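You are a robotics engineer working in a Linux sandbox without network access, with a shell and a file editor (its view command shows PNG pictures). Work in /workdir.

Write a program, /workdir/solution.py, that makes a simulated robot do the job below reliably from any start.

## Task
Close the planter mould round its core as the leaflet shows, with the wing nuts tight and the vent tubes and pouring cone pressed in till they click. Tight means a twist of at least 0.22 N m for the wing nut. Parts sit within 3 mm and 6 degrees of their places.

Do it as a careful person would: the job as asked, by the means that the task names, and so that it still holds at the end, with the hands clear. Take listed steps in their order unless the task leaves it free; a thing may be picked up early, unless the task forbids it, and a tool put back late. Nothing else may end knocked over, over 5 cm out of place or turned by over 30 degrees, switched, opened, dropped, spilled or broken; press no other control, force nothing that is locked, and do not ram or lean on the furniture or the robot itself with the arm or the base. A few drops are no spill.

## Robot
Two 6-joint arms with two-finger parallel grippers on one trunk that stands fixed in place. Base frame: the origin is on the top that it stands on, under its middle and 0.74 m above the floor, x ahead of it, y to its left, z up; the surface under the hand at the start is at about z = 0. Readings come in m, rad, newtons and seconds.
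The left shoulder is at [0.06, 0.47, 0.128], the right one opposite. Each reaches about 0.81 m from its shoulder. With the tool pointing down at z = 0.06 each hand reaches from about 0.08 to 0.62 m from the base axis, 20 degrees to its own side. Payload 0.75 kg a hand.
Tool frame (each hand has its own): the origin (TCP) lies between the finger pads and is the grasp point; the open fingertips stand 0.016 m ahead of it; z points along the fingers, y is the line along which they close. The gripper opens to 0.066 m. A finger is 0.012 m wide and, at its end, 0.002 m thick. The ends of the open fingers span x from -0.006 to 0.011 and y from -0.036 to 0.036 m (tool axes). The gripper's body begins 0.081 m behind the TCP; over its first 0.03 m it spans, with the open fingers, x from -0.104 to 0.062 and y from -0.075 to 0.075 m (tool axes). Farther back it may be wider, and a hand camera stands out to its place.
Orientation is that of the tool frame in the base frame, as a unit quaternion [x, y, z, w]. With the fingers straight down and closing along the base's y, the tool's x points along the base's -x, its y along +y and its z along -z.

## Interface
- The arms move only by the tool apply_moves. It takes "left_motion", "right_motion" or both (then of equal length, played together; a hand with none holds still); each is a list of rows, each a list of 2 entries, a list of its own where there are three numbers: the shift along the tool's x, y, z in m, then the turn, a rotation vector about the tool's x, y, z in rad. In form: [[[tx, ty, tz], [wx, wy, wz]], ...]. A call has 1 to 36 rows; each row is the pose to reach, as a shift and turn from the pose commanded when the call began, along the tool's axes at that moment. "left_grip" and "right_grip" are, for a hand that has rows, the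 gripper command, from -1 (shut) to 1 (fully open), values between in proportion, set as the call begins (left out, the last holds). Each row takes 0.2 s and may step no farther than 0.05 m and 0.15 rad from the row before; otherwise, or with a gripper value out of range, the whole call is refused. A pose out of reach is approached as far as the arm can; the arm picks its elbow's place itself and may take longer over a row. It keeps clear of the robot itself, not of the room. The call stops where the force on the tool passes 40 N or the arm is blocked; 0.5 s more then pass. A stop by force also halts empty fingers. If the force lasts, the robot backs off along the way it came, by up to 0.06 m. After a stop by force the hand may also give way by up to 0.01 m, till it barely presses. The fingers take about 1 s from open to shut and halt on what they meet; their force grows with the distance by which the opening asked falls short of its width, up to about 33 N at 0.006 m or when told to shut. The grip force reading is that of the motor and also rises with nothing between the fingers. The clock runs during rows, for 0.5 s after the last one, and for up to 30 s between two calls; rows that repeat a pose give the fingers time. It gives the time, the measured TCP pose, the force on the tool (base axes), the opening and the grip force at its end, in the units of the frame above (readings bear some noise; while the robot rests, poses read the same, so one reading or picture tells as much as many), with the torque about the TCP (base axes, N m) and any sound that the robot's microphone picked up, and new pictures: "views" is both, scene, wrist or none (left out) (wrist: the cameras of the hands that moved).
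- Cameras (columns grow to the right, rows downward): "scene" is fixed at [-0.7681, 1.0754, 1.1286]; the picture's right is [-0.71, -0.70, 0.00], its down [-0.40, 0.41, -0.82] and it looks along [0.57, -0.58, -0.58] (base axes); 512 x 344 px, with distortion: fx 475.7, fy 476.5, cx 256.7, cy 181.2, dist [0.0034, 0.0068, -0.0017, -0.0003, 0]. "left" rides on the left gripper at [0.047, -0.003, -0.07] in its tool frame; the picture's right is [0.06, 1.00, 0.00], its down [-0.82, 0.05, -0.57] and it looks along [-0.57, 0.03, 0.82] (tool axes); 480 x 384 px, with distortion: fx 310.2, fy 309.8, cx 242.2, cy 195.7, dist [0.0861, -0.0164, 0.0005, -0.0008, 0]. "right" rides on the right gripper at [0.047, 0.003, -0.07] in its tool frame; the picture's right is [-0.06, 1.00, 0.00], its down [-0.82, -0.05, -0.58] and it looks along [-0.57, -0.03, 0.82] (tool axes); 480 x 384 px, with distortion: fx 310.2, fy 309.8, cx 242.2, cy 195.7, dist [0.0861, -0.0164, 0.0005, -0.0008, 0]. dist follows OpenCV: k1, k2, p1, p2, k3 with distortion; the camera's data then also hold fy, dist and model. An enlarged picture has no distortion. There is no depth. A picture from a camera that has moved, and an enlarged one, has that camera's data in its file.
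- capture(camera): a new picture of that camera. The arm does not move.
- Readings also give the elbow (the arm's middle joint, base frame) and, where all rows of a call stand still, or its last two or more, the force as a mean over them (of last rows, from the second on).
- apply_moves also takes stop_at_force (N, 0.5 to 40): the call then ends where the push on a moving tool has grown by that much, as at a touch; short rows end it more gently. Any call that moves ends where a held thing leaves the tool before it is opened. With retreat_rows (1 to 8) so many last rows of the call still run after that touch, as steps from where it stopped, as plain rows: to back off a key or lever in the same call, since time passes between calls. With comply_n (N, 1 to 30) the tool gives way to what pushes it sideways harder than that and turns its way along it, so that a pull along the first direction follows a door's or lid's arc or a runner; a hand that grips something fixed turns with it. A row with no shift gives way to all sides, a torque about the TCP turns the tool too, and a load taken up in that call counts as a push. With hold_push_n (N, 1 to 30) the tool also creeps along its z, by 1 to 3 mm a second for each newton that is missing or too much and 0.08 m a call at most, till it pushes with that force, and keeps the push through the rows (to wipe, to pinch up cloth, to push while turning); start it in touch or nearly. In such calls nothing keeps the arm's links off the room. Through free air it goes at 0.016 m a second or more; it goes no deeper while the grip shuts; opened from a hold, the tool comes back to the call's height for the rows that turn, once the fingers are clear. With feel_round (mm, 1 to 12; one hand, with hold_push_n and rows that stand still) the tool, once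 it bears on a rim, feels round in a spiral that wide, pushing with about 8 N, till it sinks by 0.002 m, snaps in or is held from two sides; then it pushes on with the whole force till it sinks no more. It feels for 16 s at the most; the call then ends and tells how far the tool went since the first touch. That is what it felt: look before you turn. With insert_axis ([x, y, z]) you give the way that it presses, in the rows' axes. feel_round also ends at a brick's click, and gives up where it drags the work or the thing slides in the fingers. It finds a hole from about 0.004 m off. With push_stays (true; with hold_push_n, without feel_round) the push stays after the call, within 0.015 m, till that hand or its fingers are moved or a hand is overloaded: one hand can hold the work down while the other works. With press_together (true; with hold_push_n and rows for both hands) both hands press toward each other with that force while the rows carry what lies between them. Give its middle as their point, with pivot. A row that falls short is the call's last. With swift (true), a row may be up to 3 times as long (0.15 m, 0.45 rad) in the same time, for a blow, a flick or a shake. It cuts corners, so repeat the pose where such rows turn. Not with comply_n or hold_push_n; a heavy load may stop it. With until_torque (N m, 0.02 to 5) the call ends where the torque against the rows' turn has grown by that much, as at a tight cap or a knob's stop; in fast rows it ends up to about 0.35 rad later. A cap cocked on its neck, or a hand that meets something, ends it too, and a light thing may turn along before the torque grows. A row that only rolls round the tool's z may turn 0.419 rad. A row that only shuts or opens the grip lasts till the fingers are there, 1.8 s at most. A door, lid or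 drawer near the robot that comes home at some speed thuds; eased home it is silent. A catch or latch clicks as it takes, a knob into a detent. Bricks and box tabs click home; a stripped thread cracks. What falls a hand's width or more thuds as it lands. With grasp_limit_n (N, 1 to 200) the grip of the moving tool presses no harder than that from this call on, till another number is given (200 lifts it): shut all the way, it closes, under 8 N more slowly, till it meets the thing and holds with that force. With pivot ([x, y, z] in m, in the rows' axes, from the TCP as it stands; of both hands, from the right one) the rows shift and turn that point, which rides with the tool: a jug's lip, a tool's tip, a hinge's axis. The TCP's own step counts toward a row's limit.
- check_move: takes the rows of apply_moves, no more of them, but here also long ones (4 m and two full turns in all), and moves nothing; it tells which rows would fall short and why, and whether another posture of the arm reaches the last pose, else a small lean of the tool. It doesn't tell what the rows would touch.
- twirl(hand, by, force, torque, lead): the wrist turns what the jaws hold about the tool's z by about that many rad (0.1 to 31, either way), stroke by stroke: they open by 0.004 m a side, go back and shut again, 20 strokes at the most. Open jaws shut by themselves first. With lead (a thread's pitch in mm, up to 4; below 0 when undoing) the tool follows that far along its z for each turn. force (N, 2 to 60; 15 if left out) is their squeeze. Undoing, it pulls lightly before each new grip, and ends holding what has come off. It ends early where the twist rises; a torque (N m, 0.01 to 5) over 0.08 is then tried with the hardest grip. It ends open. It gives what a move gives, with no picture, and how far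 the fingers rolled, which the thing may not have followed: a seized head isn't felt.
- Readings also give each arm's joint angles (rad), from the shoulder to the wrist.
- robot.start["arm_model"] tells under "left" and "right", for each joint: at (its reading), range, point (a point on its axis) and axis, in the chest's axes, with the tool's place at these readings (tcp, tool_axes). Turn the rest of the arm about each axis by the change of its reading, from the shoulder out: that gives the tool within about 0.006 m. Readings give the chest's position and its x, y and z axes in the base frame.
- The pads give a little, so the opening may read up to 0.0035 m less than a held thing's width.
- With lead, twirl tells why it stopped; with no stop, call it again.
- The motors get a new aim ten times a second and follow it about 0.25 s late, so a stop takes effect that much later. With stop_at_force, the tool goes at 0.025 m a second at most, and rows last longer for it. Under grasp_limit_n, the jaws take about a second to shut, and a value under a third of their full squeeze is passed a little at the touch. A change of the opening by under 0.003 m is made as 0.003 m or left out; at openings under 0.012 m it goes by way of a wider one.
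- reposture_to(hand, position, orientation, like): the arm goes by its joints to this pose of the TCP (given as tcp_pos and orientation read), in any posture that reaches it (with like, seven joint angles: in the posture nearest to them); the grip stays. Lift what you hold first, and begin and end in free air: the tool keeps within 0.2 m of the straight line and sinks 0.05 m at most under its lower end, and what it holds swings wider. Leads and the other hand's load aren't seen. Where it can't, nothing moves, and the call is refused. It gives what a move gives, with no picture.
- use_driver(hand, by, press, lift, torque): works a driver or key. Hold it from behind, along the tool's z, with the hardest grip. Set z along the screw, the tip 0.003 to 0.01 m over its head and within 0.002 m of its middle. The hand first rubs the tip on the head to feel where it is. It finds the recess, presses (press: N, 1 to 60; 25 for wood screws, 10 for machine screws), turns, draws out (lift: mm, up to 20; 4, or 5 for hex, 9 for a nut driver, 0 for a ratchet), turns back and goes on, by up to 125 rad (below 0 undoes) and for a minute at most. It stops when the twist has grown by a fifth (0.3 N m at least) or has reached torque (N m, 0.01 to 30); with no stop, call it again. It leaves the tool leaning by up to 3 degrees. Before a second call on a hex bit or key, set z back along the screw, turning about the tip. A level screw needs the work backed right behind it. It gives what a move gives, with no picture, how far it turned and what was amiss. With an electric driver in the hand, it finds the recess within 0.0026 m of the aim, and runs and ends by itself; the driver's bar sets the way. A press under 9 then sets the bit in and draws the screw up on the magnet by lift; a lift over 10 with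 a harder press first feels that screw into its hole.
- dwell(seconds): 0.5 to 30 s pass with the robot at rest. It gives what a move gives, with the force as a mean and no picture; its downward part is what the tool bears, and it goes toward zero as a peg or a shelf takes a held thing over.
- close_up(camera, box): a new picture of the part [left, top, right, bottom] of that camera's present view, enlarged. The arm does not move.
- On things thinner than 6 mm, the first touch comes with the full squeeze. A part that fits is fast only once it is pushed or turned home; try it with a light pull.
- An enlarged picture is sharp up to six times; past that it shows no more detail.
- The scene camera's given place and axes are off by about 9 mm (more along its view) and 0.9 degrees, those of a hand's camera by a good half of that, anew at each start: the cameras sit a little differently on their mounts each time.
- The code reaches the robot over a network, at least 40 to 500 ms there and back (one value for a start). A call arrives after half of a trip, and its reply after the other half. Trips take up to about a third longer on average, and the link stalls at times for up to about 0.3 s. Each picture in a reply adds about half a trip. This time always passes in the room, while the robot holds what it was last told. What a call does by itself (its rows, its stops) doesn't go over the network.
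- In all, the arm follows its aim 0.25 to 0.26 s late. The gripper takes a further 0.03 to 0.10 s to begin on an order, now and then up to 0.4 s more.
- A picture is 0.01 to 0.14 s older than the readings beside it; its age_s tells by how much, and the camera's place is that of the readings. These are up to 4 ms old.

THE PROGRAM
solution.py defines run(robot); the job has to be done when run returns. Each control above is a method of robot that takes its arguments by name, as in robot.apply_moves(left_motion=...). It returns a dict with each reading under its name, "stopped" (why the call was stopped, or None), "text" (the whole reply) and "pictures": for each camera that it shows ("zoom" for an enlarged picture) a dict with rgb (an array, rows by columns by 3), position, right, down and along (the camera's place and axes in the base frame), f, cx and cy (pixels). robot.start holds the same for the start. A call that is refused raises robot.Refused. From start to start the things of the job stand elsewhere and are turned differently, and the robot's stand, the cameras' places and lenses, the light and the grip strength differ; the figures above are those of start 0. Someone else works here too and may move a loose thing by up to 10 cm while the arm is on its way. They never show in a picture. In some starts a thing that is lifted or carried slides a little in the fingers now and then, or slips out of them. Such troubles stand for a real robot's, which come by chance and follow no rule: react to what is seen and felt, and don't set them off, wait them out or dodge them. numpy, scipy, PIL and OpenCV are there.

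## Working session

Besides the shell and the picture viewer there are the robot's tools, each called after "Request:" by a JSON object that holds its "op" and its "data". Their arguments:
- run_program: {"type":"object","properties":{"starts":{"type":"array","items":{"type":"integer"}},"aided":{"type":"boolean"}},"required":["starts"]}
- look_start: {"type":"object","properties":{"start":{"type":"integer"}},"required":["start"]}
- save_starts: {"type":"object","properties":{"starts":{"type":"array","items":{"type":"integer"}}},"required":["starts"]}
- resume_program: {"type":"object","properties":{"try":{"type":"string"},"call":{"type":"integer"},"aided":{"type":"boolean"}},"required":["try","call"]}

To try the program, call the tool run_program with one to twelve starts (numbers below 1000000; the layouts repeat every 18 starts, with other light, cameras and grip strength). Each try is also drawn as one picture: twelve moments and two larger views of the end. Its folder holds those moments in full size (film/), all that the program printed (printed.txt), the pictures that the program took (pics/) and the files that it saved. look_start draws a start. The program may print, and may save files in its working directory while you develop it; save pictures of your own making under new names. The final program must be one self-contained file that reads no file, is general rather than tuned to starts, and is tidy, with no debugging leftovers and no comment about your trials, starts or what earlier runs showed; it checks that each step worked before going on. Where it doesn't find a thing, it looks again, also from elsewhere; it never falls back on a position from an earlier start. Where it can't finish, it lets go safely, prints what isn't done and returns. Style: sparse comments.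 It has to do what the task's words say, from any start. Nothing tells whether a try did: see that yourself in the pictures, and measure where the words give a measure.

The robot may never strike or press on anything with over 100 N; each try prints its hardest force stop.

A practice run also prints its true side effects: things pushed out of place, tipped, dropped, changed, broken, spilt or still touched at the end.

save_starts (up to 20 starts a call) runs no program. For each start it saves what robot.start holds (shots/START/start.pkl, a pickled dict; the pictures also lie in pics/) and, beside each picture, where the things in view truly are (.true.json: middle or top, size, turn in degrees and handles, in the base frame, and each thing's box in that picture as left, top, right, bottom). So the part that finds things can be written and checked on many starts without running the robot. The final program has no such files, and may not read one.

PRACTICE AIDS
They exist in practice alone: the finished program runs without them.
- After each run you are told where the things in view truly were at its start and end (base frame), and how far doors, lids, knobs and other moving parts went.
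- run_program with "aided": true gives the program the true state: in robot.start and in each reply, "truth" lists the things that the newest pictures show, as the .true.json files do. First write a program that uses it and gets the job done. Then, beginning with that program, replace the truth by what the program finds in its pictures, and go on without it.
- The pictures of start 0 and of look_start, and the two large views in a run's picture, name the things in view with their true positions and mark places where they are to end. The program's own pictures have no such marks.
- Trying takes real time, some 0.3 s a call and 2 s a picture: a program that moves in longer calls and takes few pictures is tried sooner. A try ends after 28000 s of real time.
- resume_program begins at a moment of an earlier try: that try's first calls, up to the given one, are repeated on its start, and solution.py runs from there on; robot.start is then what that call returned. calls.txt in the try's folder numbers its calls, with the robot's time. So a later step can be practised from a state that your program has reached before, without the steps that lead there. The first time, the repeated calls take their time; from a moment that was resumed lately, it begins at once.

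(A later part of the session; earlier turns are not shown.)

```bash
cd /workdir; cat src/a_geom.py src/b_vision.py src/c_parts.py
```

```text
import numpy as np
import cv2
from scipy.spatial.transform import Rotation

MM = 1e-3
DEG = np.pi / 180
EX, EY, EZ = np.eye(3)
OPEN = 0.066
inv = np.linalg.inv
norm = np.linalg.norm


# ---------------------------------------------------------------- geometry

def rot(v):
    return cv2.Rodrigues(np.array(v, float))[0]


def rotvec(R):
    return Rotation.from_matrix(R[:3, :3]).as_rotvec()


def frame(p=(0, 0, 0), R=None):
    T = np.eye(4)
    T[:3, 3] = p
    if R is not None:
        T[:3, :3] = R
    return T


def shift(x=0.0, y=0.0, z=0.0):
    return frame((x, y, z))


def turn(x=0.0, y=0.0, z=0.0):
    return frame(R=rot((x, y, z)))


def flat(x, y, yaw, z=0.0):
    return frame((x, y, z), rot((0, 0, yaw)))


def twist(v):
    return frame(v[:3], rot(v[3:6]))


def untwist(T):
    return np.r_[T[:3, 3], rotvec(T)]


def adjoint(T):
    R = T[:3, :3]
    return np.block([[R, np.cross(T[:3, 3], R.T).T], [np.zeros((3, 3)), R]])


def apply(T, P):
    return np.asarray(P) @ T[:3, :3].T + T[:3, 3]


def unit(v):
    return v / np.maximum(norm(v, axis=-1, keepdims=True), 1e-12)


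def heading(v):
    return np.arctan2(v[1], v[0])


def wrap(a, period=2 * np.pi):
    return (a + period / 2) % period - period / 2


def angle(a, b):
    return np.arccos(np.clip(unit(a) @ unit(b), -1, 1))


def swing(a, b):
    """Smallest rotation that takes direction a to b."""
    return rot(unit(np.cross(a, b)) * angle(a, b))


def about(T, point, R):
    """T turned by R (base axes) about a point."""
    return frame(point, R) @ frame(-np.asarray(point)) @ T


# ---------------------------------------------------------------- meshes

ANY, STEEL, ORANGE, YELLOW, GREEN, BLUE, BLACK, WHITE, WOOD, HOLE, LINER = range(11)


class Mesh:
    """Triangles with a colour each; edges (i, j, face, face) with the weight they get in a fit."""

    def __init__(self, V, F, C, E, W):
        self.V, self.F, self.C, self.E, self.W = V, F, C, E, W
        self.N = unit(np.cross(V[F[:, 1]] - V[F[:, 0]], V[F[:, 2]] - V[F[:, 0]]))
        a, b = E[:, 2], E[:, 3]
        self.crease = ((self.N[a] * self.N[b]).sum(1) < 0.8) | (a == b) | (C[a] != C[b])

    def __add__(self, o):
        nv, nf = len(self.V), len(self.F)
        return Mesh(np.r_[self.V, o.V], np.r_[self.F, o.F + nv], np.r_[self.C, o.C],
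                    np.r_[self.E, o.E + [nv, nv, nf, nf]], np.r_[self.W, o.W])

    def moved(self, T):
        return Mesh(apply(T, self.V), self.F, self.C, self.E, self.W)

    def round_z(self, n):
        out = self
        for k in range(1, n):
            out = out + self.moved(turn(z=2 * np.pi * k / n))
        return out


def solid(V, F, C, weight):
    """A mesh from vertices in mm; weight is a number or one for each vertex."""
    V, F = np.array(V, float) * MM, np.array(F)
    sides = {}
    for k, f in enumerate(F.tolist()):
        for i, j in zip(f, f[1:] + f[:1]):
            sides.setdefault((min(i, j), max(i, j)), []).append(k)
    E = np.array([[i, j, f[0], f[-1]] for (i, j), f in sides.items()])
    w = np.broadcast_to(np.array(weight, float), len(V))
    return Mesh(V, F, np.broadcast_to(C, len(F)), E, np.minimum(w[E[:, 0]], w[E[:, 1]]))


def lathe(profile, colour, n=32, weight=1.0):
    """Body of revolution from (r, z) points that run up the outside."""
    a = np.arange(n) * 2 * np.pi / n
    V = [(max(r, 0.01) * np.cos(t), max(r, 0.01) * np.sin(t), z) for r, z in profile for t in a]
    colours = np.broadcast_to(colour, len(profile) - 1)
    F, C = [], []
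    for k, c in enumerate(colours):
        for i in range(n):
            p, q = k * n + i, k * n + (i + 1) % n
            F += [(p, q, q + n), (p, q + n, p + n)]
            C += [c, c]
    w = np.broadcast_to(weight, len(profile)) * np.array([r > 0 for r, _ in profile])
    return solid(V, F, C, np.repeat(w, n))


def triangulate(P):
    def side(a, b, c):
        return (b[0] - a[0]) * (c[1] - a[1]) - (b[1] - a[1]) * (c[0] - a[0])
    left, out = list(range(len(P))), []
    while len(left) > 2:
        for k in range(len(left)):
            t = left[k - 2], left[k - 1], left[k]
            a, b, c = (P[i] for i in t)
            inside = any(min(side(a, b, P[m]), side(b, c, P[m]), side(c, a, P[m])) >= 0
                         for m in left if m not in t)
            if side(a, b, c) > 0 and not inside:
                break
        out.append(t)
        left.remove(t[1])
    return out


def prism(outline, z0, z1, colour, top=None, weight=1.0):
    """Upright prism on a counter-clockwise outline; colour may be given for each side."""
    n = len(outline)
    V = [(x, y, z) for z in (z0, z1) for x, y in outline]
    colours = np.broadcast_to(colour, n)
    F, C = [], []
    for i, c in enumerate(colours):
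        j = (i + 1) % n
        F += [(i, j, j + n), (i, j + n, i + n)]
        C += [c, c]
    for a, b, c in triangulate(outline):
        F += [(c, b, a), (a + n, b + n, c + n)]
        C += [colours[0] if top is None else top] * 2
    return solid(V, F, C, weight)


def box(x, y):
    return [(x, -y), (x, y), (-x, y), (-x, -y)]


def mirrored(half):
    """Closes an outline that runs counter-clockwise through y >= 0."""
    return list(half) + [(x, -y) for x, y in half[::-1]]


def surface(mesh, spacing, colours=range(11)):
    """Points spread evenly over a mesh's faces of the given colours."""
    out = []
    for a, b, c in mesh.V[mesh.F[np.isin(mesh.C, colours)]]:
        n = int(2 * max(norm(b - a), norm(c - a), norm(c - b)) / spacing) + 1
        u, v = np.triu_indices(n + 1)
        out.append(a + u[:, None] * (b - a) / n + (n - v[:, None]) * (c - a) / n)
    P = np.concatenate(out)
    return P[np.unique(np.round(P / spacing), axis=0, return_index=True)[1]]
# ---------------------------------------------------------------- pictures

def ramp(x, lo, hi):
    return np.clip((x - lo) / (hi - lo), 0, 1)


def band(x, a, b, c, d):
    return np.minimum(ramp(x, a, b), 1 - ramp(x, c, d))


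def likeness(rgb):
    """How well each pixel (0..1, table grey at 0.4) agrees with each colour class."""
    hsv = cv2.cvtColor(rgb.reshape(-1, 1, 3).astype(np.float32), cv2.COLOR_RGB2HSV)
    h, s, v = hsv.reshape(rgb.shape).transpose(rgb.ndim - 1, *range(rgb.ndim - 1))
    h = wrap(h - 120, 360) + 120
    lit = ramp(v, 0.04, 0.1)
    out = np.zeros((11,) + h.shape, np.float32)
    out[ANY] = 1
    out[STEEL] = 1 - ramp(s, 0.3, 0.7) * 0.7
    out[ORANGE] = band(h, -25, -5, 26, 33) * ramp(s, 0.18, 0.4) * lit
    out[YELLOW] = band(h, 29, 37, 58, 75) * ramp(s, 0.17, 0.33) * lit
    out[GREEN] = band(h, 80, 105, 165, 185) * ramp(s, 0.15, 0.35) * ramp(v, 0.02, 0.06)
    out[BLUE] = band(h, 190, 203, 235, 255) * ramp(s, 0.2, 0.38) * lit
    out[BLACK] = (1 - ramp(v, 0.24, 0.48)) * (1 - ramp(s * v, 0.06, 0.12))
    out[WHITE] = ramp(v, 0.2, 0.42) * (1 - ramp(s, 0.25, 0.4))
    out[WOOD] = band(h, 16, 23, 35, 42) * band(s, 0.25, 0.38, 0.7, 0.82) * lit
    out[HOLE] = 1 - 0.7 * ramp(s * v, 0.15, 0.35)
    out[LINER] = np.maximum(out[ORANGE], 0.4 * out[YELLOW])
    return out


def table_gain(rgb):
    """Factors for the colour channels that bring the grey table to 0.4."""
    a = rgb.reshape(-1, 3)[::5].astype(float)
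    grey = a[(np.ptp(a, axis=1) < 0.25 * a.max(1)) & (a.max(1) > 45)]
    return 0.4 / np.median(grey if len(grey) else a + 1, 0)


class View:
    """An undistorted picture with its pinhole data."""

    def __init__(self, pic, gain):
        self.rgb = cv2.GaussianBlur(pic["rgb"].astype(np.float32) * np.float32(gain), (0, 0), 0.7)
        self.f, self.c = pic["f"], np.array([pic["cx"], pic["cy"]]) - 0.5
        self.size = np.array(self.rgb.shape[1::-1])

    def project(self, P):
        return self.c + self.f * P[..., :2] / np.maximum(P[..., 2:], 1e-3)

    def rays(self, uv):
        d = (np.asarray(uv, float) - self.c) / self.f
        return np.concatenate([d, np.ones_like(d[..., :1])], -1)

    def inside(self, uv, margin=0):
        return ((uv >= margin) & (uv <= self.size - 1 - margin)).all(-1)

    def sample(self, uv):
        grid = uv.reshape(len(uv), -1, 2).astype(np.float32)
        out = cv2.remap(self.rgb, grid, None, cv2.INTER_LINEAR, borderMode=cv2.BORDER_REPLICATE)
        return out.reshape(uv.shape[:-1] + (3,))


class Stage:
    """Meshes placed in a camera's frame, for ray casting."""

    def __init__(self, placed):
        tri, colour = [], []
        for mesh, T in placed:
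            t = apply(T, mesh.V)[mesh.F]
            keep = (((mesh.N @ T[:3, :3].T) * t[:, 0]).sum(1) < 0) & (t[:, :, 2].min(1) > 0.004)
            tri.append(t[keep])
            colour.append(mesh.C[keep])
        tri = np.concatenate(tri)
        self.colour = np.concatenate(colour)
        self.w = 1 / tri[:, :, 2]
        self.xy = tri[:, :, :2] * self.w[:, :, None]
        self.lo, self.hi = self.xy.min(1).astype(np.float32), self.xy.max(1).astype(np.float32)

    def cast(self, xy):
        """Depth and colour of the nearest face along each ray (x, y, 1)."""
        near = np.nonzero(((self.hi >= xy.min(0)) & (self.lo <= xy.max(0))).all(1))[0]
        lo, hi = self.lo[near], self.hi[near]
        x, y = xy.astype(np.float32).T[:, :, None]
        i, k = np.nonzero((x >= lo[:, 0]) & (x <= hi[:, 0]) & (y >= lo[:, 1]) & (y <= hi[:, 1]))
        k = near[k]
        d = self.xy[k] - xy[i, None]
        b = d[:, [1, 2, 0], 0] * d[:, [2, 0, 1], 1] - d[:, [1, 2, 0], 1] * d[:, [2, 0, 1], 0]
        hit = (b <= 0).all(1) & (b.sum(1) < 0)
        i, k, b = i[hit], k[hit], b[hit]
        w = (b * self.w[k]).sum(1) / b.sum(1)
        order = np.argsort(w)
        depth, colour = np.full(len(xy), np.inf), np.full(len(xy), ANY)
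        depth[i[order]], colour[i[order]] = 1 / w[order], self.colour[k[order]]
        return depth, colour


class Edges:
    """Points on a mesh's visible edges and the picture's edges near each of them."""

    def __init__(self, view, mesh, T, stage, reach, count=260):
        self.view = view
        V = apply(T, mesh.V)
        facing = ((mesh.N @ T[:3, :3].T) * V[mesh.F[:, 0]]).sum(1) < 0
        i, j, a, b = mesh.E.T
        use = (facing[a] != facing[b]) | (mesh.crease & facing[a])
        use = np.nonzero(use & (mesh.W > 0) & (np.maximum(V[i, 2], V[j, 2]) > 0.02))[0]
        length = norm(view.project(V[i[use]]) - view.project(V[j[use]]), axis=1)
        ends = np.r_[0, np.cumsum(np.minimum(length, 1500))]
        at = np.arange(1.0, ends[-1], max(4.0, ends[-1] / (8 * count)))
        k = np.searchsorted(ends, at, "right") - 1
        edge, t = use[k], (at - ends[k]) / (ends[k + 1] - ends[k])
        A, B = V[i[edge]], V[j[edge]]
        P = A + t[:, None] * (B - A)
        uv = view.project(P)
        along = unit(view.project(P + 1e-4 * unit(B - A)) - uv)
        normal = along[:, ::-1] * [1, -1]
        ok = np.nonzero(view.inside(uv, 4) & (P[:, 2] > 0.02))[0]
        sides = np.zeros((2, len(P)), int)
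        if len(ok):
            rays = np.concatenate([view.rays(uv[ok] + s * normal[ok]) for s in (-1.5, 1.5, 0)])
            depth, colour = (x.reshape(3, -1) for x in stage.cast(rays[:, :2]))
            sides[:, ok] = colour[:2]
            ok = ok[depth[2] > P[ok, 2] - 4e-4]
        ok = ok[np.unique(np.linspace(0, len(ok) - 1, min(count, len(ok))).astype(int))]
        self.edge, self.t, self.sides = edge[ok], t[ok], sides[:, ok]
        self.P, self.uv, self.normal = apply(inv(T), P[ok]), uv[ok], normal[ok]
        self.weight = mesh.W[self.edge]
        self.offsets = self.scores = np.zeros((0, 5))
        if len(ok):
            self.search(along[ok], int(reach))

    def search(self, along, reach):
        s = np.arange(-reach - 4, reach + 5)
        across = self.uv[:, None] + s[:, None] * self.normal[:, None]
        line = self.view.sample(across[:, None] + np.arange(-2, 3)[:, None, None] * along[:, None, None])
        line = line.mean(1)
        tone = np.sqrt(line + 0.01)
        g = norm(tone[:, 2:] - tone[:, :-2], axis=2)
        before, peak, after = g[:, 2:-4], g[:, 3:-3], g[:, 4:-2]
        like, rows = likeness(line), np.arange(len(line))
        a, b = self.sides
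        fit_a, fit_b = like[a, rows], like[b, rows]
        agree = fit_a[:, 1:-7] * fit_b[:, 7:-1]
        for colour, other, stray in ((a, b, fit_a[:, 7:-1]), (b, a, fit_b[:, 1:-7])):
            marked = np.isin(colour, (ORANGE, YELLOW, GREEN, BLUE)) & np.isin(other, (ANY, STEEL, BLACK))
            marked |= (colour == BLACK) & (other == ANY)
            agree = agree * (1 - 0.85 * stray * marked[:, None])
        score = peak ** 2 / (peak ** 2 + 0.03 ** 2) * (0.03 + agree) * (peak >= before) * (peak > after)
        score *= self.view.inside(across[:, 4:-4], 2)
        best = np.argsort(-score, 1)[:, :5]
        lo, mid, hi = (np.take_along_axis(x, best, 1) for x in (before, peak, after))
        self.offsets = best - reach + np.clip(0.5 * (hi - lo) / (2 * mid - lo - hi + 1e-9), -0.5, 0.5)
        self.scores = np.take_along_axis(score, best, 1)

    def match(self, P, sigma):
        """For points P in the camera's frame: pixels to go along the normal, and the strength of the edge there."""
        gone = ((self.view.project(P) - self.uv) * self.normal).sum(1)
        d = self.offsets - gone[:, None]
        p = self.scores * np.exp(-0.5 * (d / sigma) ** 2)
        total = p.sum(1)
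        return (p * d).sum(1) / (total + 1e-12), total

    def equations(self, T, sigma):
        """Normal equations for a small motion (shift, turn) of the mesh in its own frame."""
        P = apply(T, self.P)
        d, strength = self.match(P, sigma)
        self.sure, self.strength = strength / (strength + 0.12), np.minimum(strength, 1)
        n = np.c_[self.normal, -(self.normal * P[:, :2]).sum(1) / P[:, 2]] * (self.view.f / P[:, 2:])
        n = n @ T[:3, :3]
        J = np.c_[n, np.cross(self.P, n)]
        w = self.sure * self.weight / (4 + sigma ** 2 + (0.5 * MM * self.view.f / P[:, 2]) ** 2)
        return J.T @ (J * w[:, None]), J.T @ (d * w)
# ---------------------------------------------------------------- the parts (sizes in mm)

QUARTER_TURN = np.pi / 2
DOWN = turn(y=np.pi)
TIP = 0.016


def plate_mesh():
    slab = lathe([(148.5, 0), (148.5, 17), (147.1, 18), (0, 18)], STEEL, 4, [0.2, 0, 0.3, 0])
    disc = lathe([(54.15, 18), (52.35, 23.5), (0, 23.5)], ORANGE, 48)
    pin = lathe([(5.5, 23.5), (5.5, 37), (3.9, 41), (0, 41)], STEEL, 16)
    post = prism([(7.47 * np.cos(a), 7.47 * np.sin(a)) for a in np.arange(6) * np.pi / 3], 18, 108.1, STEEL)
    post += lathe([(3.87, 108.1), (3.87, 122), (1.8, 126.4), (0, 126.4)], STEEL, 12)
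    peg = lathe([(3.85, 18), (3.85, 26), (1.9, 30), (0, 30)], STEEL, 12)
    corner = post.moved(shift(94 * MM)) + peg.moved(shift(72 * MM))
    return (slab + corner.round_z(4)).moved(turn(z=np.pi / 4)) + disc + pin


def quarter_mesh():
    a = np.linspace(-0.784, 0.784, 13)
    wall = [(62 * np.cos(t), 62 * np.sin(t)) for t in a] + [(55 * np.cos(t), 55 * np.sin(t)) for t in a[::-1]]
    mesh = prism(wall, 0, 89.8, [YELLOW] * 12 + [LINER] * 14, ORANGE, ([1] * 14 + [0.1] * 11 + [1]) * 2)
    mesh.V[:13, :2] *= 61 / 62
    flange = [(61.7, 0.1), (83.8, 0.1), (83.8, 6.5), (78.3, 6.5), (78.3, 4.3), (61.7, 4.3)]
    mesh += prism(flange, 0, 89.3, [ORANGE] + [YELLOW] * 5, YELLOW).moved(turn(z=-np.pi / 4))
    mesh += prism([(x, -y) for x, y in flange[::-1]], 0, 89.3, YELLOW).moved(turn(z=np.pi / 4))
    mesh += prism(mirrored([(83, 3.7), (81.2, 7.9), (77, 9.7), (60.5, 11.8)]), 0, 5, YELLOW)
    return mesh + lathe([(4.5, 5.05), (4.2, 5.05), (0, 5.05)], [YELLOW, HOLE], 16, [0, 1, 0]).moved(shift(72 * MM))


def clip_mesh():
    half = [(8.3, 7.6), (8.07, 8.75), (7.42, 9.72), (6.45, 10.37), (5.3, 10.6), (-8.23, 10.6),
            (-8.23, 5.4), (-5.25, 5.4), (-5.25, 7.75), (2.1, 7.75)]
    return prism(mirrored(half), 0, 84, BLACK)


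def lid_mesh():
    z = 7.95
    corner = lathe([(4.9, z), (4.6, z), (0, z)], [YELLOW, HOLE], 16, [0, 1, 0]).moved(shift(66.47 * MM, 66.47 * MM))
    vent = lathe([(7.8, z), (5.4, z), (4, z), (0, z)], [BLUE, YELLOW, HOLE], 16).moved(shift(43 * MM))
    boss = lathe([(16, 7.9), (16, 30), (8.4, 30), (8.4, 7.9)], WHITE, 32, [1, 1, 1, 0])
    return prism(box(78, 78), 0, 7.9, YELLOW) + (corner + vent).round_z(4) + boss


def nut_mesh():
    hub = lathe([(4.2, 11), (4.2, 0), (9.2, 0), (7, 11), (4.2, 11)], STEEL, 20)
    wing = prism([(8.3, 2.2), (11.8, 2.8), (19.8, 11), (19.8, 19.6), (19.1, 21.3), (17.6, 22.7), (14.9, 22.9),
                  (12.2, 22.2), (6.3, 11.2)], -1.7, 1.7, STEEL)
    return hub + wing.moved(turn(x=QUARTER_TURN)).round_z(2)


FINGER_RINGS = ((-73, -30, 27, 8, 30), (-50, -30, 27, 6.5, 27), (-30, -19.15, 16.35, 4.61, 22.7),
                (16, -2.5, 7.5, -0.09, 1.55))


def finger_mesh(side):
    V = [(x, side * y, z) for z, a, b, c, d in FINGER_RINGS for x, y in ((b, c), (b, d), (a, d), (a, c))]
    F = prism(box(1, 1), 0, 1, BLACK).F
    F = np.concatenate([F[:8], F[:8] + 4, F[:8] + 8, F[9::2] + 8])
    mesh = solid(V, F[:, ::side], BLACK, 1.0)
    mesh.W[mesh.E[:, 1] < 12] = 0
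    return mesh


FINGERS = finger_mesh(1), finger_mesh(-1)


def fingers(gap):
    mesh = FINGERS[0].moved(shift(y=gap / 2)) + FINGERS[1].moved(shift(y=-gap / 2))
    mesh.crease[:] = False
    return mesh


class Grip:
    """A way to hold a part: the tool's pose in the part's frame.

    The fingers close level along `yaw`; a positive `lean` brings the camera over the part. Angles in degrees.
    `cost` says how poorly the camera then sees the part go in; `rest` is how the part lies meanwhile.
    """

    def __init__(self, point, yaw, lean, width, room, beyond, cost, rest=np.eye(4)):
        self.point = np.array([2.5, 0, 16 - beyond]) * MM
        self.pose = (frame(np.array(point) * MM) @ inv(rest) @ turn(z=(yaw - 90) * DEG) @ DOWN @ turn(y=lean * DEG)
                     @ frame(-self.point))
        self.width, self.opening, self.cost = width * MM, min(OPEN, (width + 2 * room) * MM), cost


def pinches(point, yaws, leans, width, room, beyond, *rest):
    return [Grip(point, yaw, lean, width, room, beyond, cost, *rest) for yaw in yaws for lean, cost in leans.items()]


def wall_grips():
    costs = {(0, 0): 0, (0, 15): 0.2, (15, 0): 0.5, (15, 15): 0.3, (15, 28): 1.2, (28, 15): 1.5, (28, 28): 2,
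             (-15, 0): 1.5, (-15, -10): 2.5, (-30, 0): 8}
    grips = []
    for (lean, aside), cost in costs.items():
        for a, flip in ((-aside, 0), (aside, 180)):
            grips.append(Grip((58.5 * np.cos(a * DEG), 58.5 * np.sin(a * DEG), 77), a + flip, lean, 7, 5, 4, cost))
    return grips


class Kind:
    """order: how many turns about z look the same (0: all); clue: what marks it in a picture;
    lying: the poses, besides upright, in which it can rest on the table."""

    def __init__(self, name, mesh, order, count, clue, grips=(), lying=()):
        self.name, self.mesh, self.order, self.count, self.clue = name, mesh, order, count, clue
        self.grips, self.points = list(grips), surface(mesh, 0.007)
        self.marks = surface(mesh, 0.003, range(11) if STEEL in clue else clue)
        self.centre = (mesh.V.min(0) + mesh.V.max(0)) / 2
        self.size = np.ptp(mesh.V, axis=0)
        self.rests = []
        for T in [np.eye(4)] + list(lying):
            self.rests.append(shift(*-apply(T, self.centre)[:2], -apply(T, mesh.V)[:, 2].min()) @ T)

    def differ(self, a, b):
        """How far the thing's points lie apart at two poses, at most."""
        D, P = inv(a) @ b, self.points[::10]
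        step = 2 * np.pi / (self.order or 1000)
        D = D @ turn(z=-step * np.round(heading(D[:, 0]) / step))
        return norm(apply(D, P) - P, axis=1).max()


ROUND = range(0, 360, 20)
MILD = {0: 0, 15: 0.2, 30: 0.8, -15: 1, -30: 3}
SIDEWAYS = {90: 0.3, 75: 0, 60: 0, 50: 0.3, 40: 1, -50: 8, -60: 8, -75: 8, -90: 8}
STEEP = {45: 1.5, 60: 2, -45: 5, -60: 6}
ASKEW = -30, 0, 30, 150, 180, 210
RELAY_ONLY = dict.fromkeys(range(-45, 46, 15), np.inf)
ON_ITS_SIDE = [turn(x=QUARTER_TURN)]

PLATE = Kind("plate", plate_mesh(), 4, 1, [ORANGE])
CORE = Kind("core", lathe([(0, 0), (28.4, 0), (26, 66), (23.5, 69), (0, 69)], GREEN, 32), 0, 1, [GREEN],
            pinches((0, 0, 54), ROUND, MILD, 53, 7, 4))
QUARTER = Kind("quarter", quarter_mesh(), 1, 4, [ORANGE, YELLOW], wall_grips())
CLIP = Kind("clip", clip_mesh(), 1, 4, [BLACK],
            pinches((0, 0, 73), (90, 270), {0: 0, 15: 0, 30: 0.5, 45: 1, -15: 3, -30: 8}, 21.2, 5, 4)
            + pinches((0, 0, 73), (0, 180), {0: 1, 15: 1, 30: 1.5, 45: 2}, 16.5, 5, 4))
LID = Kind("lid", lid_mesh(), 4, 1, [YELLOW], pinches((0, 0, 18), ROUND, MILD, 32, 8, 4))
NUT = Kind("wing nut", nut_mesh(), 2, 4, [STEEL],
           pinches((0, 0, 15), (0, 180), {**SIDEWAYS, **MILD}, 39.6, 6, 5)
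           + pinches((0, 0, 6), (70, 90, 110, 250, 270, 290), RELAY_ONLY, 12.5, 8, 3, *ON_ITS_SIDE), ON_ITS_SIDE)
TUBE = Kind("vent tube", lathe([(3, 10), (3, 0), (3.01, 0), (3.75, 1.5), (3.75, 7.07), (6.35, 7.07), (6.35, 49),
                                (4, 49), (4, 30)], BLUE, 20, [0, 0.3, 1, 1, 1, 1, 1, 0.3, 0]), 0, 4, [BLUE],
            pinches((0, 0, 36), (0, 180), SIDEWAYS, 12.7, 7, 3.5) + pinches((0, 0, 40), ROUND, MILD, 12.7, 7, 3.5)
            + sum((pinches((0, 0, z), ASKEW, RELAY_ONLY, 12.7, 8, 3.5, *ON_ITS_SIDE) for z in (17, 39)), [])
            + sum((pinches((x, 0, 24.5), (90, 270), RELAY_ONLY, 49, 6, 2, *ON_ITS_SIDE) for x in (-4, 0, 4)), []),
            ON_ITS_SIDE)
CONE = Kind("pouring cone", lathe([(0, 0), (7, 0), (8.26, 2), (8.26, 15.4), (14.05, 15.4), (14.05, 19.5), (26, 41.2),
                                   (26, 55.2), (24.3, 55.2), (24.3, 41.2), (5, 19.5)], WHITE, 32,
                                  [0, 1, 1, 1, 1, 1, 1, 1, 1, 0, 0]), 0, 1, [STEEL],
            pinches((0, 0, 46), ROUND, MILD, 52, 7, 3) + pinches((0, 0, 48), (0, 180), STEEP, 52, 7, 4),
            [turn(x=65.7 * DEG)])
VENT_BLOCK = Kind("vent block", prism(box(140, 30), 0, 22, WOOD), 2, 1, [WOOD])
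CLIP_BLOCK = Kind("clip block", prism(box(110, 22.5), 0, 18, WOOD), 2, 1, [WOOD])
CLIP.rests.append(shift(z=0.005))
TUBE.rests.append(shift(z=0.009))
CONE.marks = CONE.marks[CONE.marks[:, 2] > 0.052]
LEAFLET = Kind("leaflet", prism([(1.5, 0), (1.5, 297)] + [(-1.5, h) for h in range(297, -1, -11)], -210, 210, WHITE)
               .moved(turn(y=30 * DEG) @ turn(x=QUARTER_TURN)), 1, 1, [WHITE])

FOOT = (lathe([(111, 0), (111, 20), (0, 20)], BLACK, 8).moved(turn(z=np.pi / 8))
        + lathe([(75, 20), (75, 130), (0, 130)], BLACK, 12)
        + prism(box(70, 75), 0, 75, BLACK).moved(shift(-0.12)))
STAND = [(lathe([(55, 0), (55, 900), (0, 900)], BLACK, 12), shift()),
         (FOOT, shift(0.06, 0.47)), (FOOT, shift(0.06, -0.47))]
BEYOND = [(prism(box(600, 100), 0, z, ANY), shift(0.3, y)) for y, z in ((0.75, 80), (0.83, 380), (-0.88, 380))]
```

```bash
cd /workdir; cat src/d_arm.py src/e_fit.py
```

```text
# ---------------------------------------------------------------- arms

UPPER, FORE, HAND = np.array([0.05955, 0, 0.3]), 0.3, 0.1997
NUDGE = 0.011       # a joint takes no notice of a much smaller change of its command
SUBSETS = [np.nonzero([k >> j & 1 for j in range(6)])[0] for k in range(1, 64)]
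JOINTS = [0, 1, 3, 4, 5, 6]


def spin(axis, a):
    R = np.zeros(np.shape(a) + (3, 3))
    i, j = (axis + 1) % 3, (axis + 2) % 3
    R[..., axis, axis] = 1
    R[..., i, i] = R[..., j, j] = np.cos(a)
    R[..., j, i], R[..., i, j] = np.sin(a), -np.sin(a)
    return R


def frames(p, R):
    T = np.zeros(R.shape[:-2] + (4, 4))
    T[..., :3, :3], T[..., :3, 3], T[..., 3, 3] = R, p, 1
    return T


def camera_frame(pic):
    u, _, vt = np.linalg.svd(np.c_[pic["right"], pic["down"], pic["along"]])
    return frame(pic["position"], u @ vt)


class Arm:
    """One arm. Joint angles q are the true ones: the readings plus the calibrated offsets."""

    def __init__(self, robot, side):
        self.robot, self.side = robot, side
        model = robot.start["arm_model"][side]
        self.shoulder = np.add(model["point"][1], robot.start["chest position"])
        self.limits = np.array(model["range"])[JOINTS]
        self.offset, self.sag, self.way = np.zeros((3, 6))
        self.read(robot.start)
        self.forget()
        self.nominal = inv(self.tool) @ camera_frame(robot.start["pictures"][side])
        self.mount = self.nominal
        self.gain = table_gain(robot.start["pictures"][side]["rgb"])
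        self.held = self.grip = self.grasp = self.hold = None
        self.snaps = 0

    def chain(self, q):
        """Elbow, wrist and tool pose."""
        base = spin(2, q[..., 0])
        fore = base @ spin(1, q[..., 1] + q[..., 2] - np.pi / 2)
        R = fore @ spin(0, q[..., 3]) @ spin(1, q[..., 4] + np.pi / 2) @ spin(2, q[..., 5])
        elbow = self.shoulder + base @ spin(1, q[..., 1]) @ UPPER
        wrist = elbow + FORE * fore[..., 0]
        return elbow, wrist, frames(wrist + HAND * R[..., 2], R)

    def fk(self, q):
        return self.chain(q)[2]

    def ik(self, T):
        w = T[..., :3, 3] - HAND * T[..., :3, 2] - self.shoulder
        yaw, rise = np.arctan2(w[..., 1], w[..., 0]), np.arctan2(w[..., 2], norm(w[..., :2], axis=-1))
        d, a = norm(w, axis=-1), norm(UPPER)
        upper = np.pi / 2 - rise - np.arccos(np.clip((a * a + d * d - FORE ** 2) / (2 * a * d), -1, 1))
        upper -= np.arctan2(UPPER[0], UPPER[2])
        pitch = np.arccos(np.clip((FORE ** 2 + d * d - a * a) / (2 * FORE * d), -1, 1)) - rise
        M = np.swapaxes(spin(2, yaw) @ spin(1, pitch), -1, -2) @ T[..., :3, :3]
        return np.stack([yaw, upper, pitch + np.pi / 2 - upper, np.arctan2(M[..., 1, 2], -M[..., 2, 2]),
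                         np.arccos(np.clip(M[..., 0, 2], -1, 1)), np.arctan2(M[..., 0, 1], -M[..., 0, 0])], -1)

    def slack(self, q):
        read = q - self.offset
        return np.minimum(read - self.limits[:, 0], self.limits[:, 1] - read).min(-1)

    def ease(self, q):
        """How far a posture is from the joints' stops, from singular postures and from the hand meeting the arm."""
        bend, roll = np.sin(q[..., 4]), q[..., 5]
        housing = np.arccos((bend * (25 * abs(np.sin(roll)) - 107 * np.cos(roll)) - 67 * np.cos(q[..., 4])) / 129)
        own = np.minimum.reduce([q[..., 2] - 0.4, 2.7 - q[..., 2], q[..., 4] - 0.3, 2.6 - abs(q[..., 3]),
                                 housing - 0.45])
        return np.minimum(self.slack(q) - 0.04, own)

    def read(self, reply):
        get = lambda name: reply[self.side + "_" + name]
        self.q = self.ik(frame(get("tcp_pos"), Rotation.from_quat(get("orientation")).as_matrix())) + self.offset
        self.tool = self.fk(self.q)
        self.gap, self.squeeze = get("finger_gap"), get("gripper_force")
        self.force, self.torque = np.array(get("ft_force")), np.array(get("torque"))
        self.reply = reply

    def call(self, name, **args):
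        reply = getattr(self.robot, name)(**args)
        self.read(reply)
        self.snaps += "snap" in str(reply.get("heard"))
        return reply

    def play(self, rows, opening=None, **args):
        """False if the robot stopped early."""
        if opening is not None:
            args[self.side + "_grip"] = float(np.clip(2 * opening / OPEN - 1, -1, 1))
        reply = self.call("apply_moves", **{self.side + "_motion": rows}, **args)
        if reply["stopped"] or "out of reach" in reply["text"] or abs(self.command + self.offset - self.q).max() > 0.2:
            self.forget()
            return False
        return True

    def rows(self, commands, step):
        """Rows through the joint commands, for as far as one call goes, and the commands that are left."""
        origin, rows, last = inv(self.fk(self.command)), [], np.zeros(6)
        commands = list(commands)
        while commands and len(rows) < 32 and norm(last[3:]) < 2.4:
            share = 1.0
            for _ in range(12):
                q = self.command + share * (commands[0] - self.command)
                row = untwist(origin @ self.fk(q))
                excess = max(norm(row[:3] - last[:3]) / step, norm(row[3:] - last[3:]) / min(0.14, 12 * step))
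                if excess <= 1:
                    break
                share /= np.ceil(excess)
            if share == 1.0:
                commands.pop(0)
            rows.append([row[:3].tolist(), row[3:].tolist()])
            self.command, last = q, row
        return rows, commands

    def send(self, commands, step=0.045, **args):
        while len(commands):
            rows, commands = self.rows(commands, step)
            if not self.play(rows, **args):
                return False
        return True

    def set_fingers(self, opening):
        self.send([self.command] * 2, opening=opening)

    def roll(self, by, step=0.41, wait=0, nudge=(0, 0, 0), **args):
        """Turns the last joint, after waiting for the fingers and shifting the tool by a nudge in base axes."""
        origin, n = self.fk(self.command), int(abs(by) / step) + 1
        offset = (origin[:3, :3].T @ nudge).tolist()
        self.command = self.ik(shift(*nudge) @ origin) + [0, 0, 0, 0, 0, by]
        return self.play([[offset, [0, 0, by * max(k, 0) / n]] for k in range(1 - wait, n + 1)], **args)

    def push(self, force, rows=2, **args):
        """Presses straight down."""
        down = (self.tool[:3, :3].T @ -EZ).tolist()
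        self.play([[[0, 0, 0], [0, 0, 0]]] * rows, hold_push_n=force, insert_axis=down, **args)
        self.forget()

    def aim(self, q, way):
        """The command at which the joints, moving the given way, come to rest at q despite weight and friction."""
        upper = UPPER[0] * np.cos(q[1]) + UPPER[2] * np.sin(q[1])
        pitch = q[1] + q[2] - np.pi / 2
        fore = FORE * np.cos(pitch)
        hand = HAND * (np.cos(pitch) * np.cos(q[4]) - np.sin(pitch) * np.sin(q[4]) * np.cos(q[3]))
        shoulder, elbow = upper + 0.64 * fore + 0.21 * hand, fore + 0.37 * hand
        friction = np.array([4.8, 2.6 + 29.6 * abs(shoulder), 7.2 + 8 * elbow, 3.7, 3.1, 6])
        weight = np.array([0, -52.3 * shoulder, -35.5 * elbow, 9 * np.sin(q[3]) * np.sin(q[4]), -20 * hand, 0])
        return q - self.offset + self.sag + 1e-3 * (weight + way * friction)

    def forget(self):
        """For after the robot has changed the commanded pose by itself."""
        self.way = np.zeros(6)
        self.command, self.lost = self.aim(self.q, self.way), True

    def sync(self):
        """Makes the commanded pose known again; in free air only."""
        if self.lost:
            T = self.fk(self.command)
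            try:
                self.call("reposture_to", hand=self.side, position=T[:3, 3].tolist(),
                          orientation=Rotation.from_matrix(T[:3, :3]).as_quat().tolist(),
                          like=list(self.reply[self.side + "_joint angles"]))
                self.lost = False
            except self.robot.Refused:
                pass

    def learn(self, moved, gain):
        miss = moved * (self.command - self.aim(self.q, self.way))
        if self.lost:
            self.command = self.command - np.clip(miss, -0.02, 0.02)
        else:
            self.sag = self.sag + gain * np.clip(miss, -0.015, 0.015)

    def follow(self, path, touching=False, **args):
        """Goes through joint angles, leading each joint by its friction."""
        commands, at, command, run = [], self.q, self.command, np.zeros(6)
        for q in path:
            moves = abs(q - at) > 0.004
            way = np.where(moves, np.sign(q - at), self.way)
            if not commands:
                commands.append(command + 0.8 * (self.aim(at, way) - self.aim(at, self.way)))
            run = np.where(way == self.way, run, 0) + moves * abs(q - at)
            at, command, self.way = np.where(moves, q, at), np.where(moves, self.aim(q, way), command), way
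            commands.append(command)
        done = self.send(commands, **args)
        if done and not touching:
            self.learn(run > NUDGE, 0.25)
        return done

    def jacobian(self, point):
        q = self.q + 1e-5 * np.eye(6)
        return np.array([np.r_[apply(T, point) - apply(self.tool, point), rotvec(T @ inv(self.tool))]
                         for T in self.fk(q)]).T / 1e-5

    def error(self, T, point=(0, 0, 0)):
        """The shift of a point of the tool and the turn that are missing to pose T, in base axes."""
        return np.r_[apply(T, point) - apply(self.tool, point), rotvec(T @ inv(self.tool))]

    def settle(self, T, point=(0, 0, 0), level=0.5 * MM, height=1.5 * MM, tilt=0.8 * DEG, tries=10):
        """Each move of a joint ends a little off by chance, so only the joints that matter are moved again."""
        weight = 1 / np.array([level, level, height, tilt, tilt, tilt])
        for _ in range(tries):
            e = weight * self.error(T, point)
            if max(norm(e[:2]), abs(e[2]), norm(e[3:])) < 1:
                return True
            J = weight[:, None] * self.jacobian(point)
            plans = []
            for joints in SUBSETS:
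                d = np.linalg.lstsq(J[:, joints], e, rcond=None)[0]
                plans.append((norm(e - J[:, joints] @ d) ** 2 + (0.0018 * norm(J[:, joints])) ** 2, joints, d))
            _, joints, d = min(plans, key=lambda plan: plan[0])
            change = np.zeros(6)
            change[joints] = d
            moved = change != 0
            self.way = np.where(moved, np.sign(change), self.way)
            command = np.where(moved, self.aim(self.q + change, self.way), self.command)
            short = moved & ((command - self.command) * self.way < NUDGE)
            back = np.where(short, np.minimum(command * self.way, self.command * self.way) - NUDGE, 0) * self.way
            back = np.where(short, back, self.command)
            if self.send([back, back, command] if short.any() else [command]):
                self.learn(moved, 0.4)
        return False
# ---------------------------------------------------------------- fitting models to pictures

class Shot:
    """A picture of a wrist camera with the joint readings it was taken at, or of the scene camera."""

    def __init__(self, arm, pic):
        self.arm, self.view = arm, View(pic, arm.gain if arm else table_gain(pic["rgb"]))
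        self.given = camera_frame(pic)
        if arm:
            self.gap, self.read = arm.gap, arm.ik(self.given @ inv(arm.nominal))

    def fingers(self):
        return [(fingers(self.gap), inv(self.arm.mount))] if self.arm else []

    def tool(self):
        return self.arm.fk(self.read + self.arm.offset)

    def camera(self):
        return self.tool() @ self.arm.mount if self.arm else self.given

    def pixels(self, P):
        return self.view.project(apply(inv(self.camera()), P))


class Fit:
    """The pose near a guess at which a mesh's edges lie on the pictures' edges.

    The guess is good to `spread` (shift in mm, turn in degrees) in the frame `axes`;
    `error` is how far off an edge may be at first; `around` lists what, besides the fingers, can hide the mesh.
    """

    def __init__(self, mesh, guess, shots, axes, spread, error, around=(), count=220):
        cameras = [inv(shot.camera()) for shot in shots]
        scale = [shot.view.f / norm(apply(C @ guess, mesh.V.mean(0))) for shot, C in zip(shots, cameras)]
        others = [[] if around is None else shot.fingers() + [(m, C @ T) for m, T in around]
                  for shot, C in zip(shots, cameras)]
        weight = 1 / (np.array(spread) * np.repeat([MM, DEG], 3))
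        pose = guess
        for _ in range(6):
            sigmas = [max(1.3, error * s) for s in scale]
            self.edges = [Edges(shot.view, mesh, C @ pose, Stage([(mesh, C @ pose)] + hiding), 2.5 * sigma + 1, count)
                          for shot, C, hiding, sigma in zip(shots, cameras, others, sigmas)]
            for share in (1, 0.85, 0.7, 0.6):
                terms = [e.equations(C @ pose, max(1.3, share * sigma))
                         for e, C, sigma in zip(self.edges, cameras, sigmas)]
                self.information, g = (sum(t) for t in zip(*terms))
                J = weight[:, None] * adjoint(inv(axes) @ pose)
                r = weight * untwist(inv(axes) @ pose @ inv(guess) @ axes)
                pose = pose @ twist(np.linalg.solve(self.information + J.T @ J, g - J.T @ r))
            if max(sigmas) < 2.5:
                break
            error *= 0.42
        self.pose, self.seen = pose, sum(e.weight.sum() for e in self.edges)
        self.quality = sum(e.sure @ e.weight for e in self.edges) / (self.seen + 3)
        self.support = sum(e.strength @ e.weight for e in self.edges) / (self.seen + 3)


def root(information, shift_floor, turn_floor):
    """Whitening matrix for a fit's error, with a floor under its precision."""
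    covariance = inv(information + 1e-3 * np.eye(6)) + np.diag(np.repeat([shift_floor, turn_floor], 3) ** 2)
    return np.linalg.cholesky(inv(covariance)).T


class Calibration:
    """Finds the arms' joint offsets and camera mounts from views of the fingers and of things on the table."""

    SPREAD = np.tile(np.r_[[2 * DEG] * 6, 4 * MM, 4 * MM, 8 * MM, [0.6 * DEG] * 3], 2)

    def __init__(self, arms):
        self.arms, self.x, self.sightings = arms, np.zeros(24), {}

    def add(self, shot, thing, fit):
        floor = (0.2 * MM, 0.06 * DEG) if thing else (0.3 * MM, 0.3 * DEG)
        self.sightings[shot, thing] = inv(fit.pose) @ shot.camera(), root(fit.information, *floor)

    def add_fingers(self, shots, errors):
        for error in errors:
            for shot in shots:
                tool = shot.tool()
                self.add(shot, None, Fit(fingers(shot.gap), tool, [shot], tool, (6, 6, 12, 1, 1, 1), error, None, 120))
            self.solve()

    def residuals(self, x, origins):
        for arm, own in zip(self.arms, x[:24].reshape(2, 12)):
            arm.offset, arm.mount = own[:6], arm.nominal @ twist(own[6:])
        for (thing, origin), own in zip(origins.items(), x[24:].reshape(-1, 3)):
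            thing.pose = origin @ flat(*own)
        cameras = {shot: inv(shot.camera()) for shot in {shot for shot, _ in self.sightings}}
        return np.array([W @ untwist(T @ (cameras[shot] @ thing.pose if thing else inv(shot.arm.mount)))
                         for (shot, thing), (T, W) in self.sightings.items()])

    def solve(self):
        before = [arm.offset.copy() for arm in self.arms]
        origins = {t: flat(*t.pose[:2, 3], heading(t.pose[:, 0])) for _, t in self.sightings if t}
        x = np.r_[self.x, np.zeros(3 * len(origins))]
        spread = np.r_[self.SPREAD, [0.1, 0.1, 0.5] * len(origins)]
        for _ in range(4):
            r = self.residuals(x, origins)
            J = np.stack([self.residuals(x + 1e-6 * e, origins) - r for e in np.eye(len(x))], -1) * 1e6
            w = 1 / (1 + (r ** 2).sum(1) / (20 + 3 * np.median((r ** 2).sum(1))))
            H = np.einsum("nij,nik,n->jk", J, J, w) + np.diag(spread ** -2)
            x = x - np.linalg.solve(H, np.einsum("nij,ni,n->j", J, r, w) + x / spread ** 2)
        self.x, self.misfit = x[:24], norm(self.residuals(x, origins), axis=1)
        for arm, old in zip(self.arms, before):
            arm.q = arm.q + arm.offset - old
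            arm.tool = arm.fk(arm.q)
```

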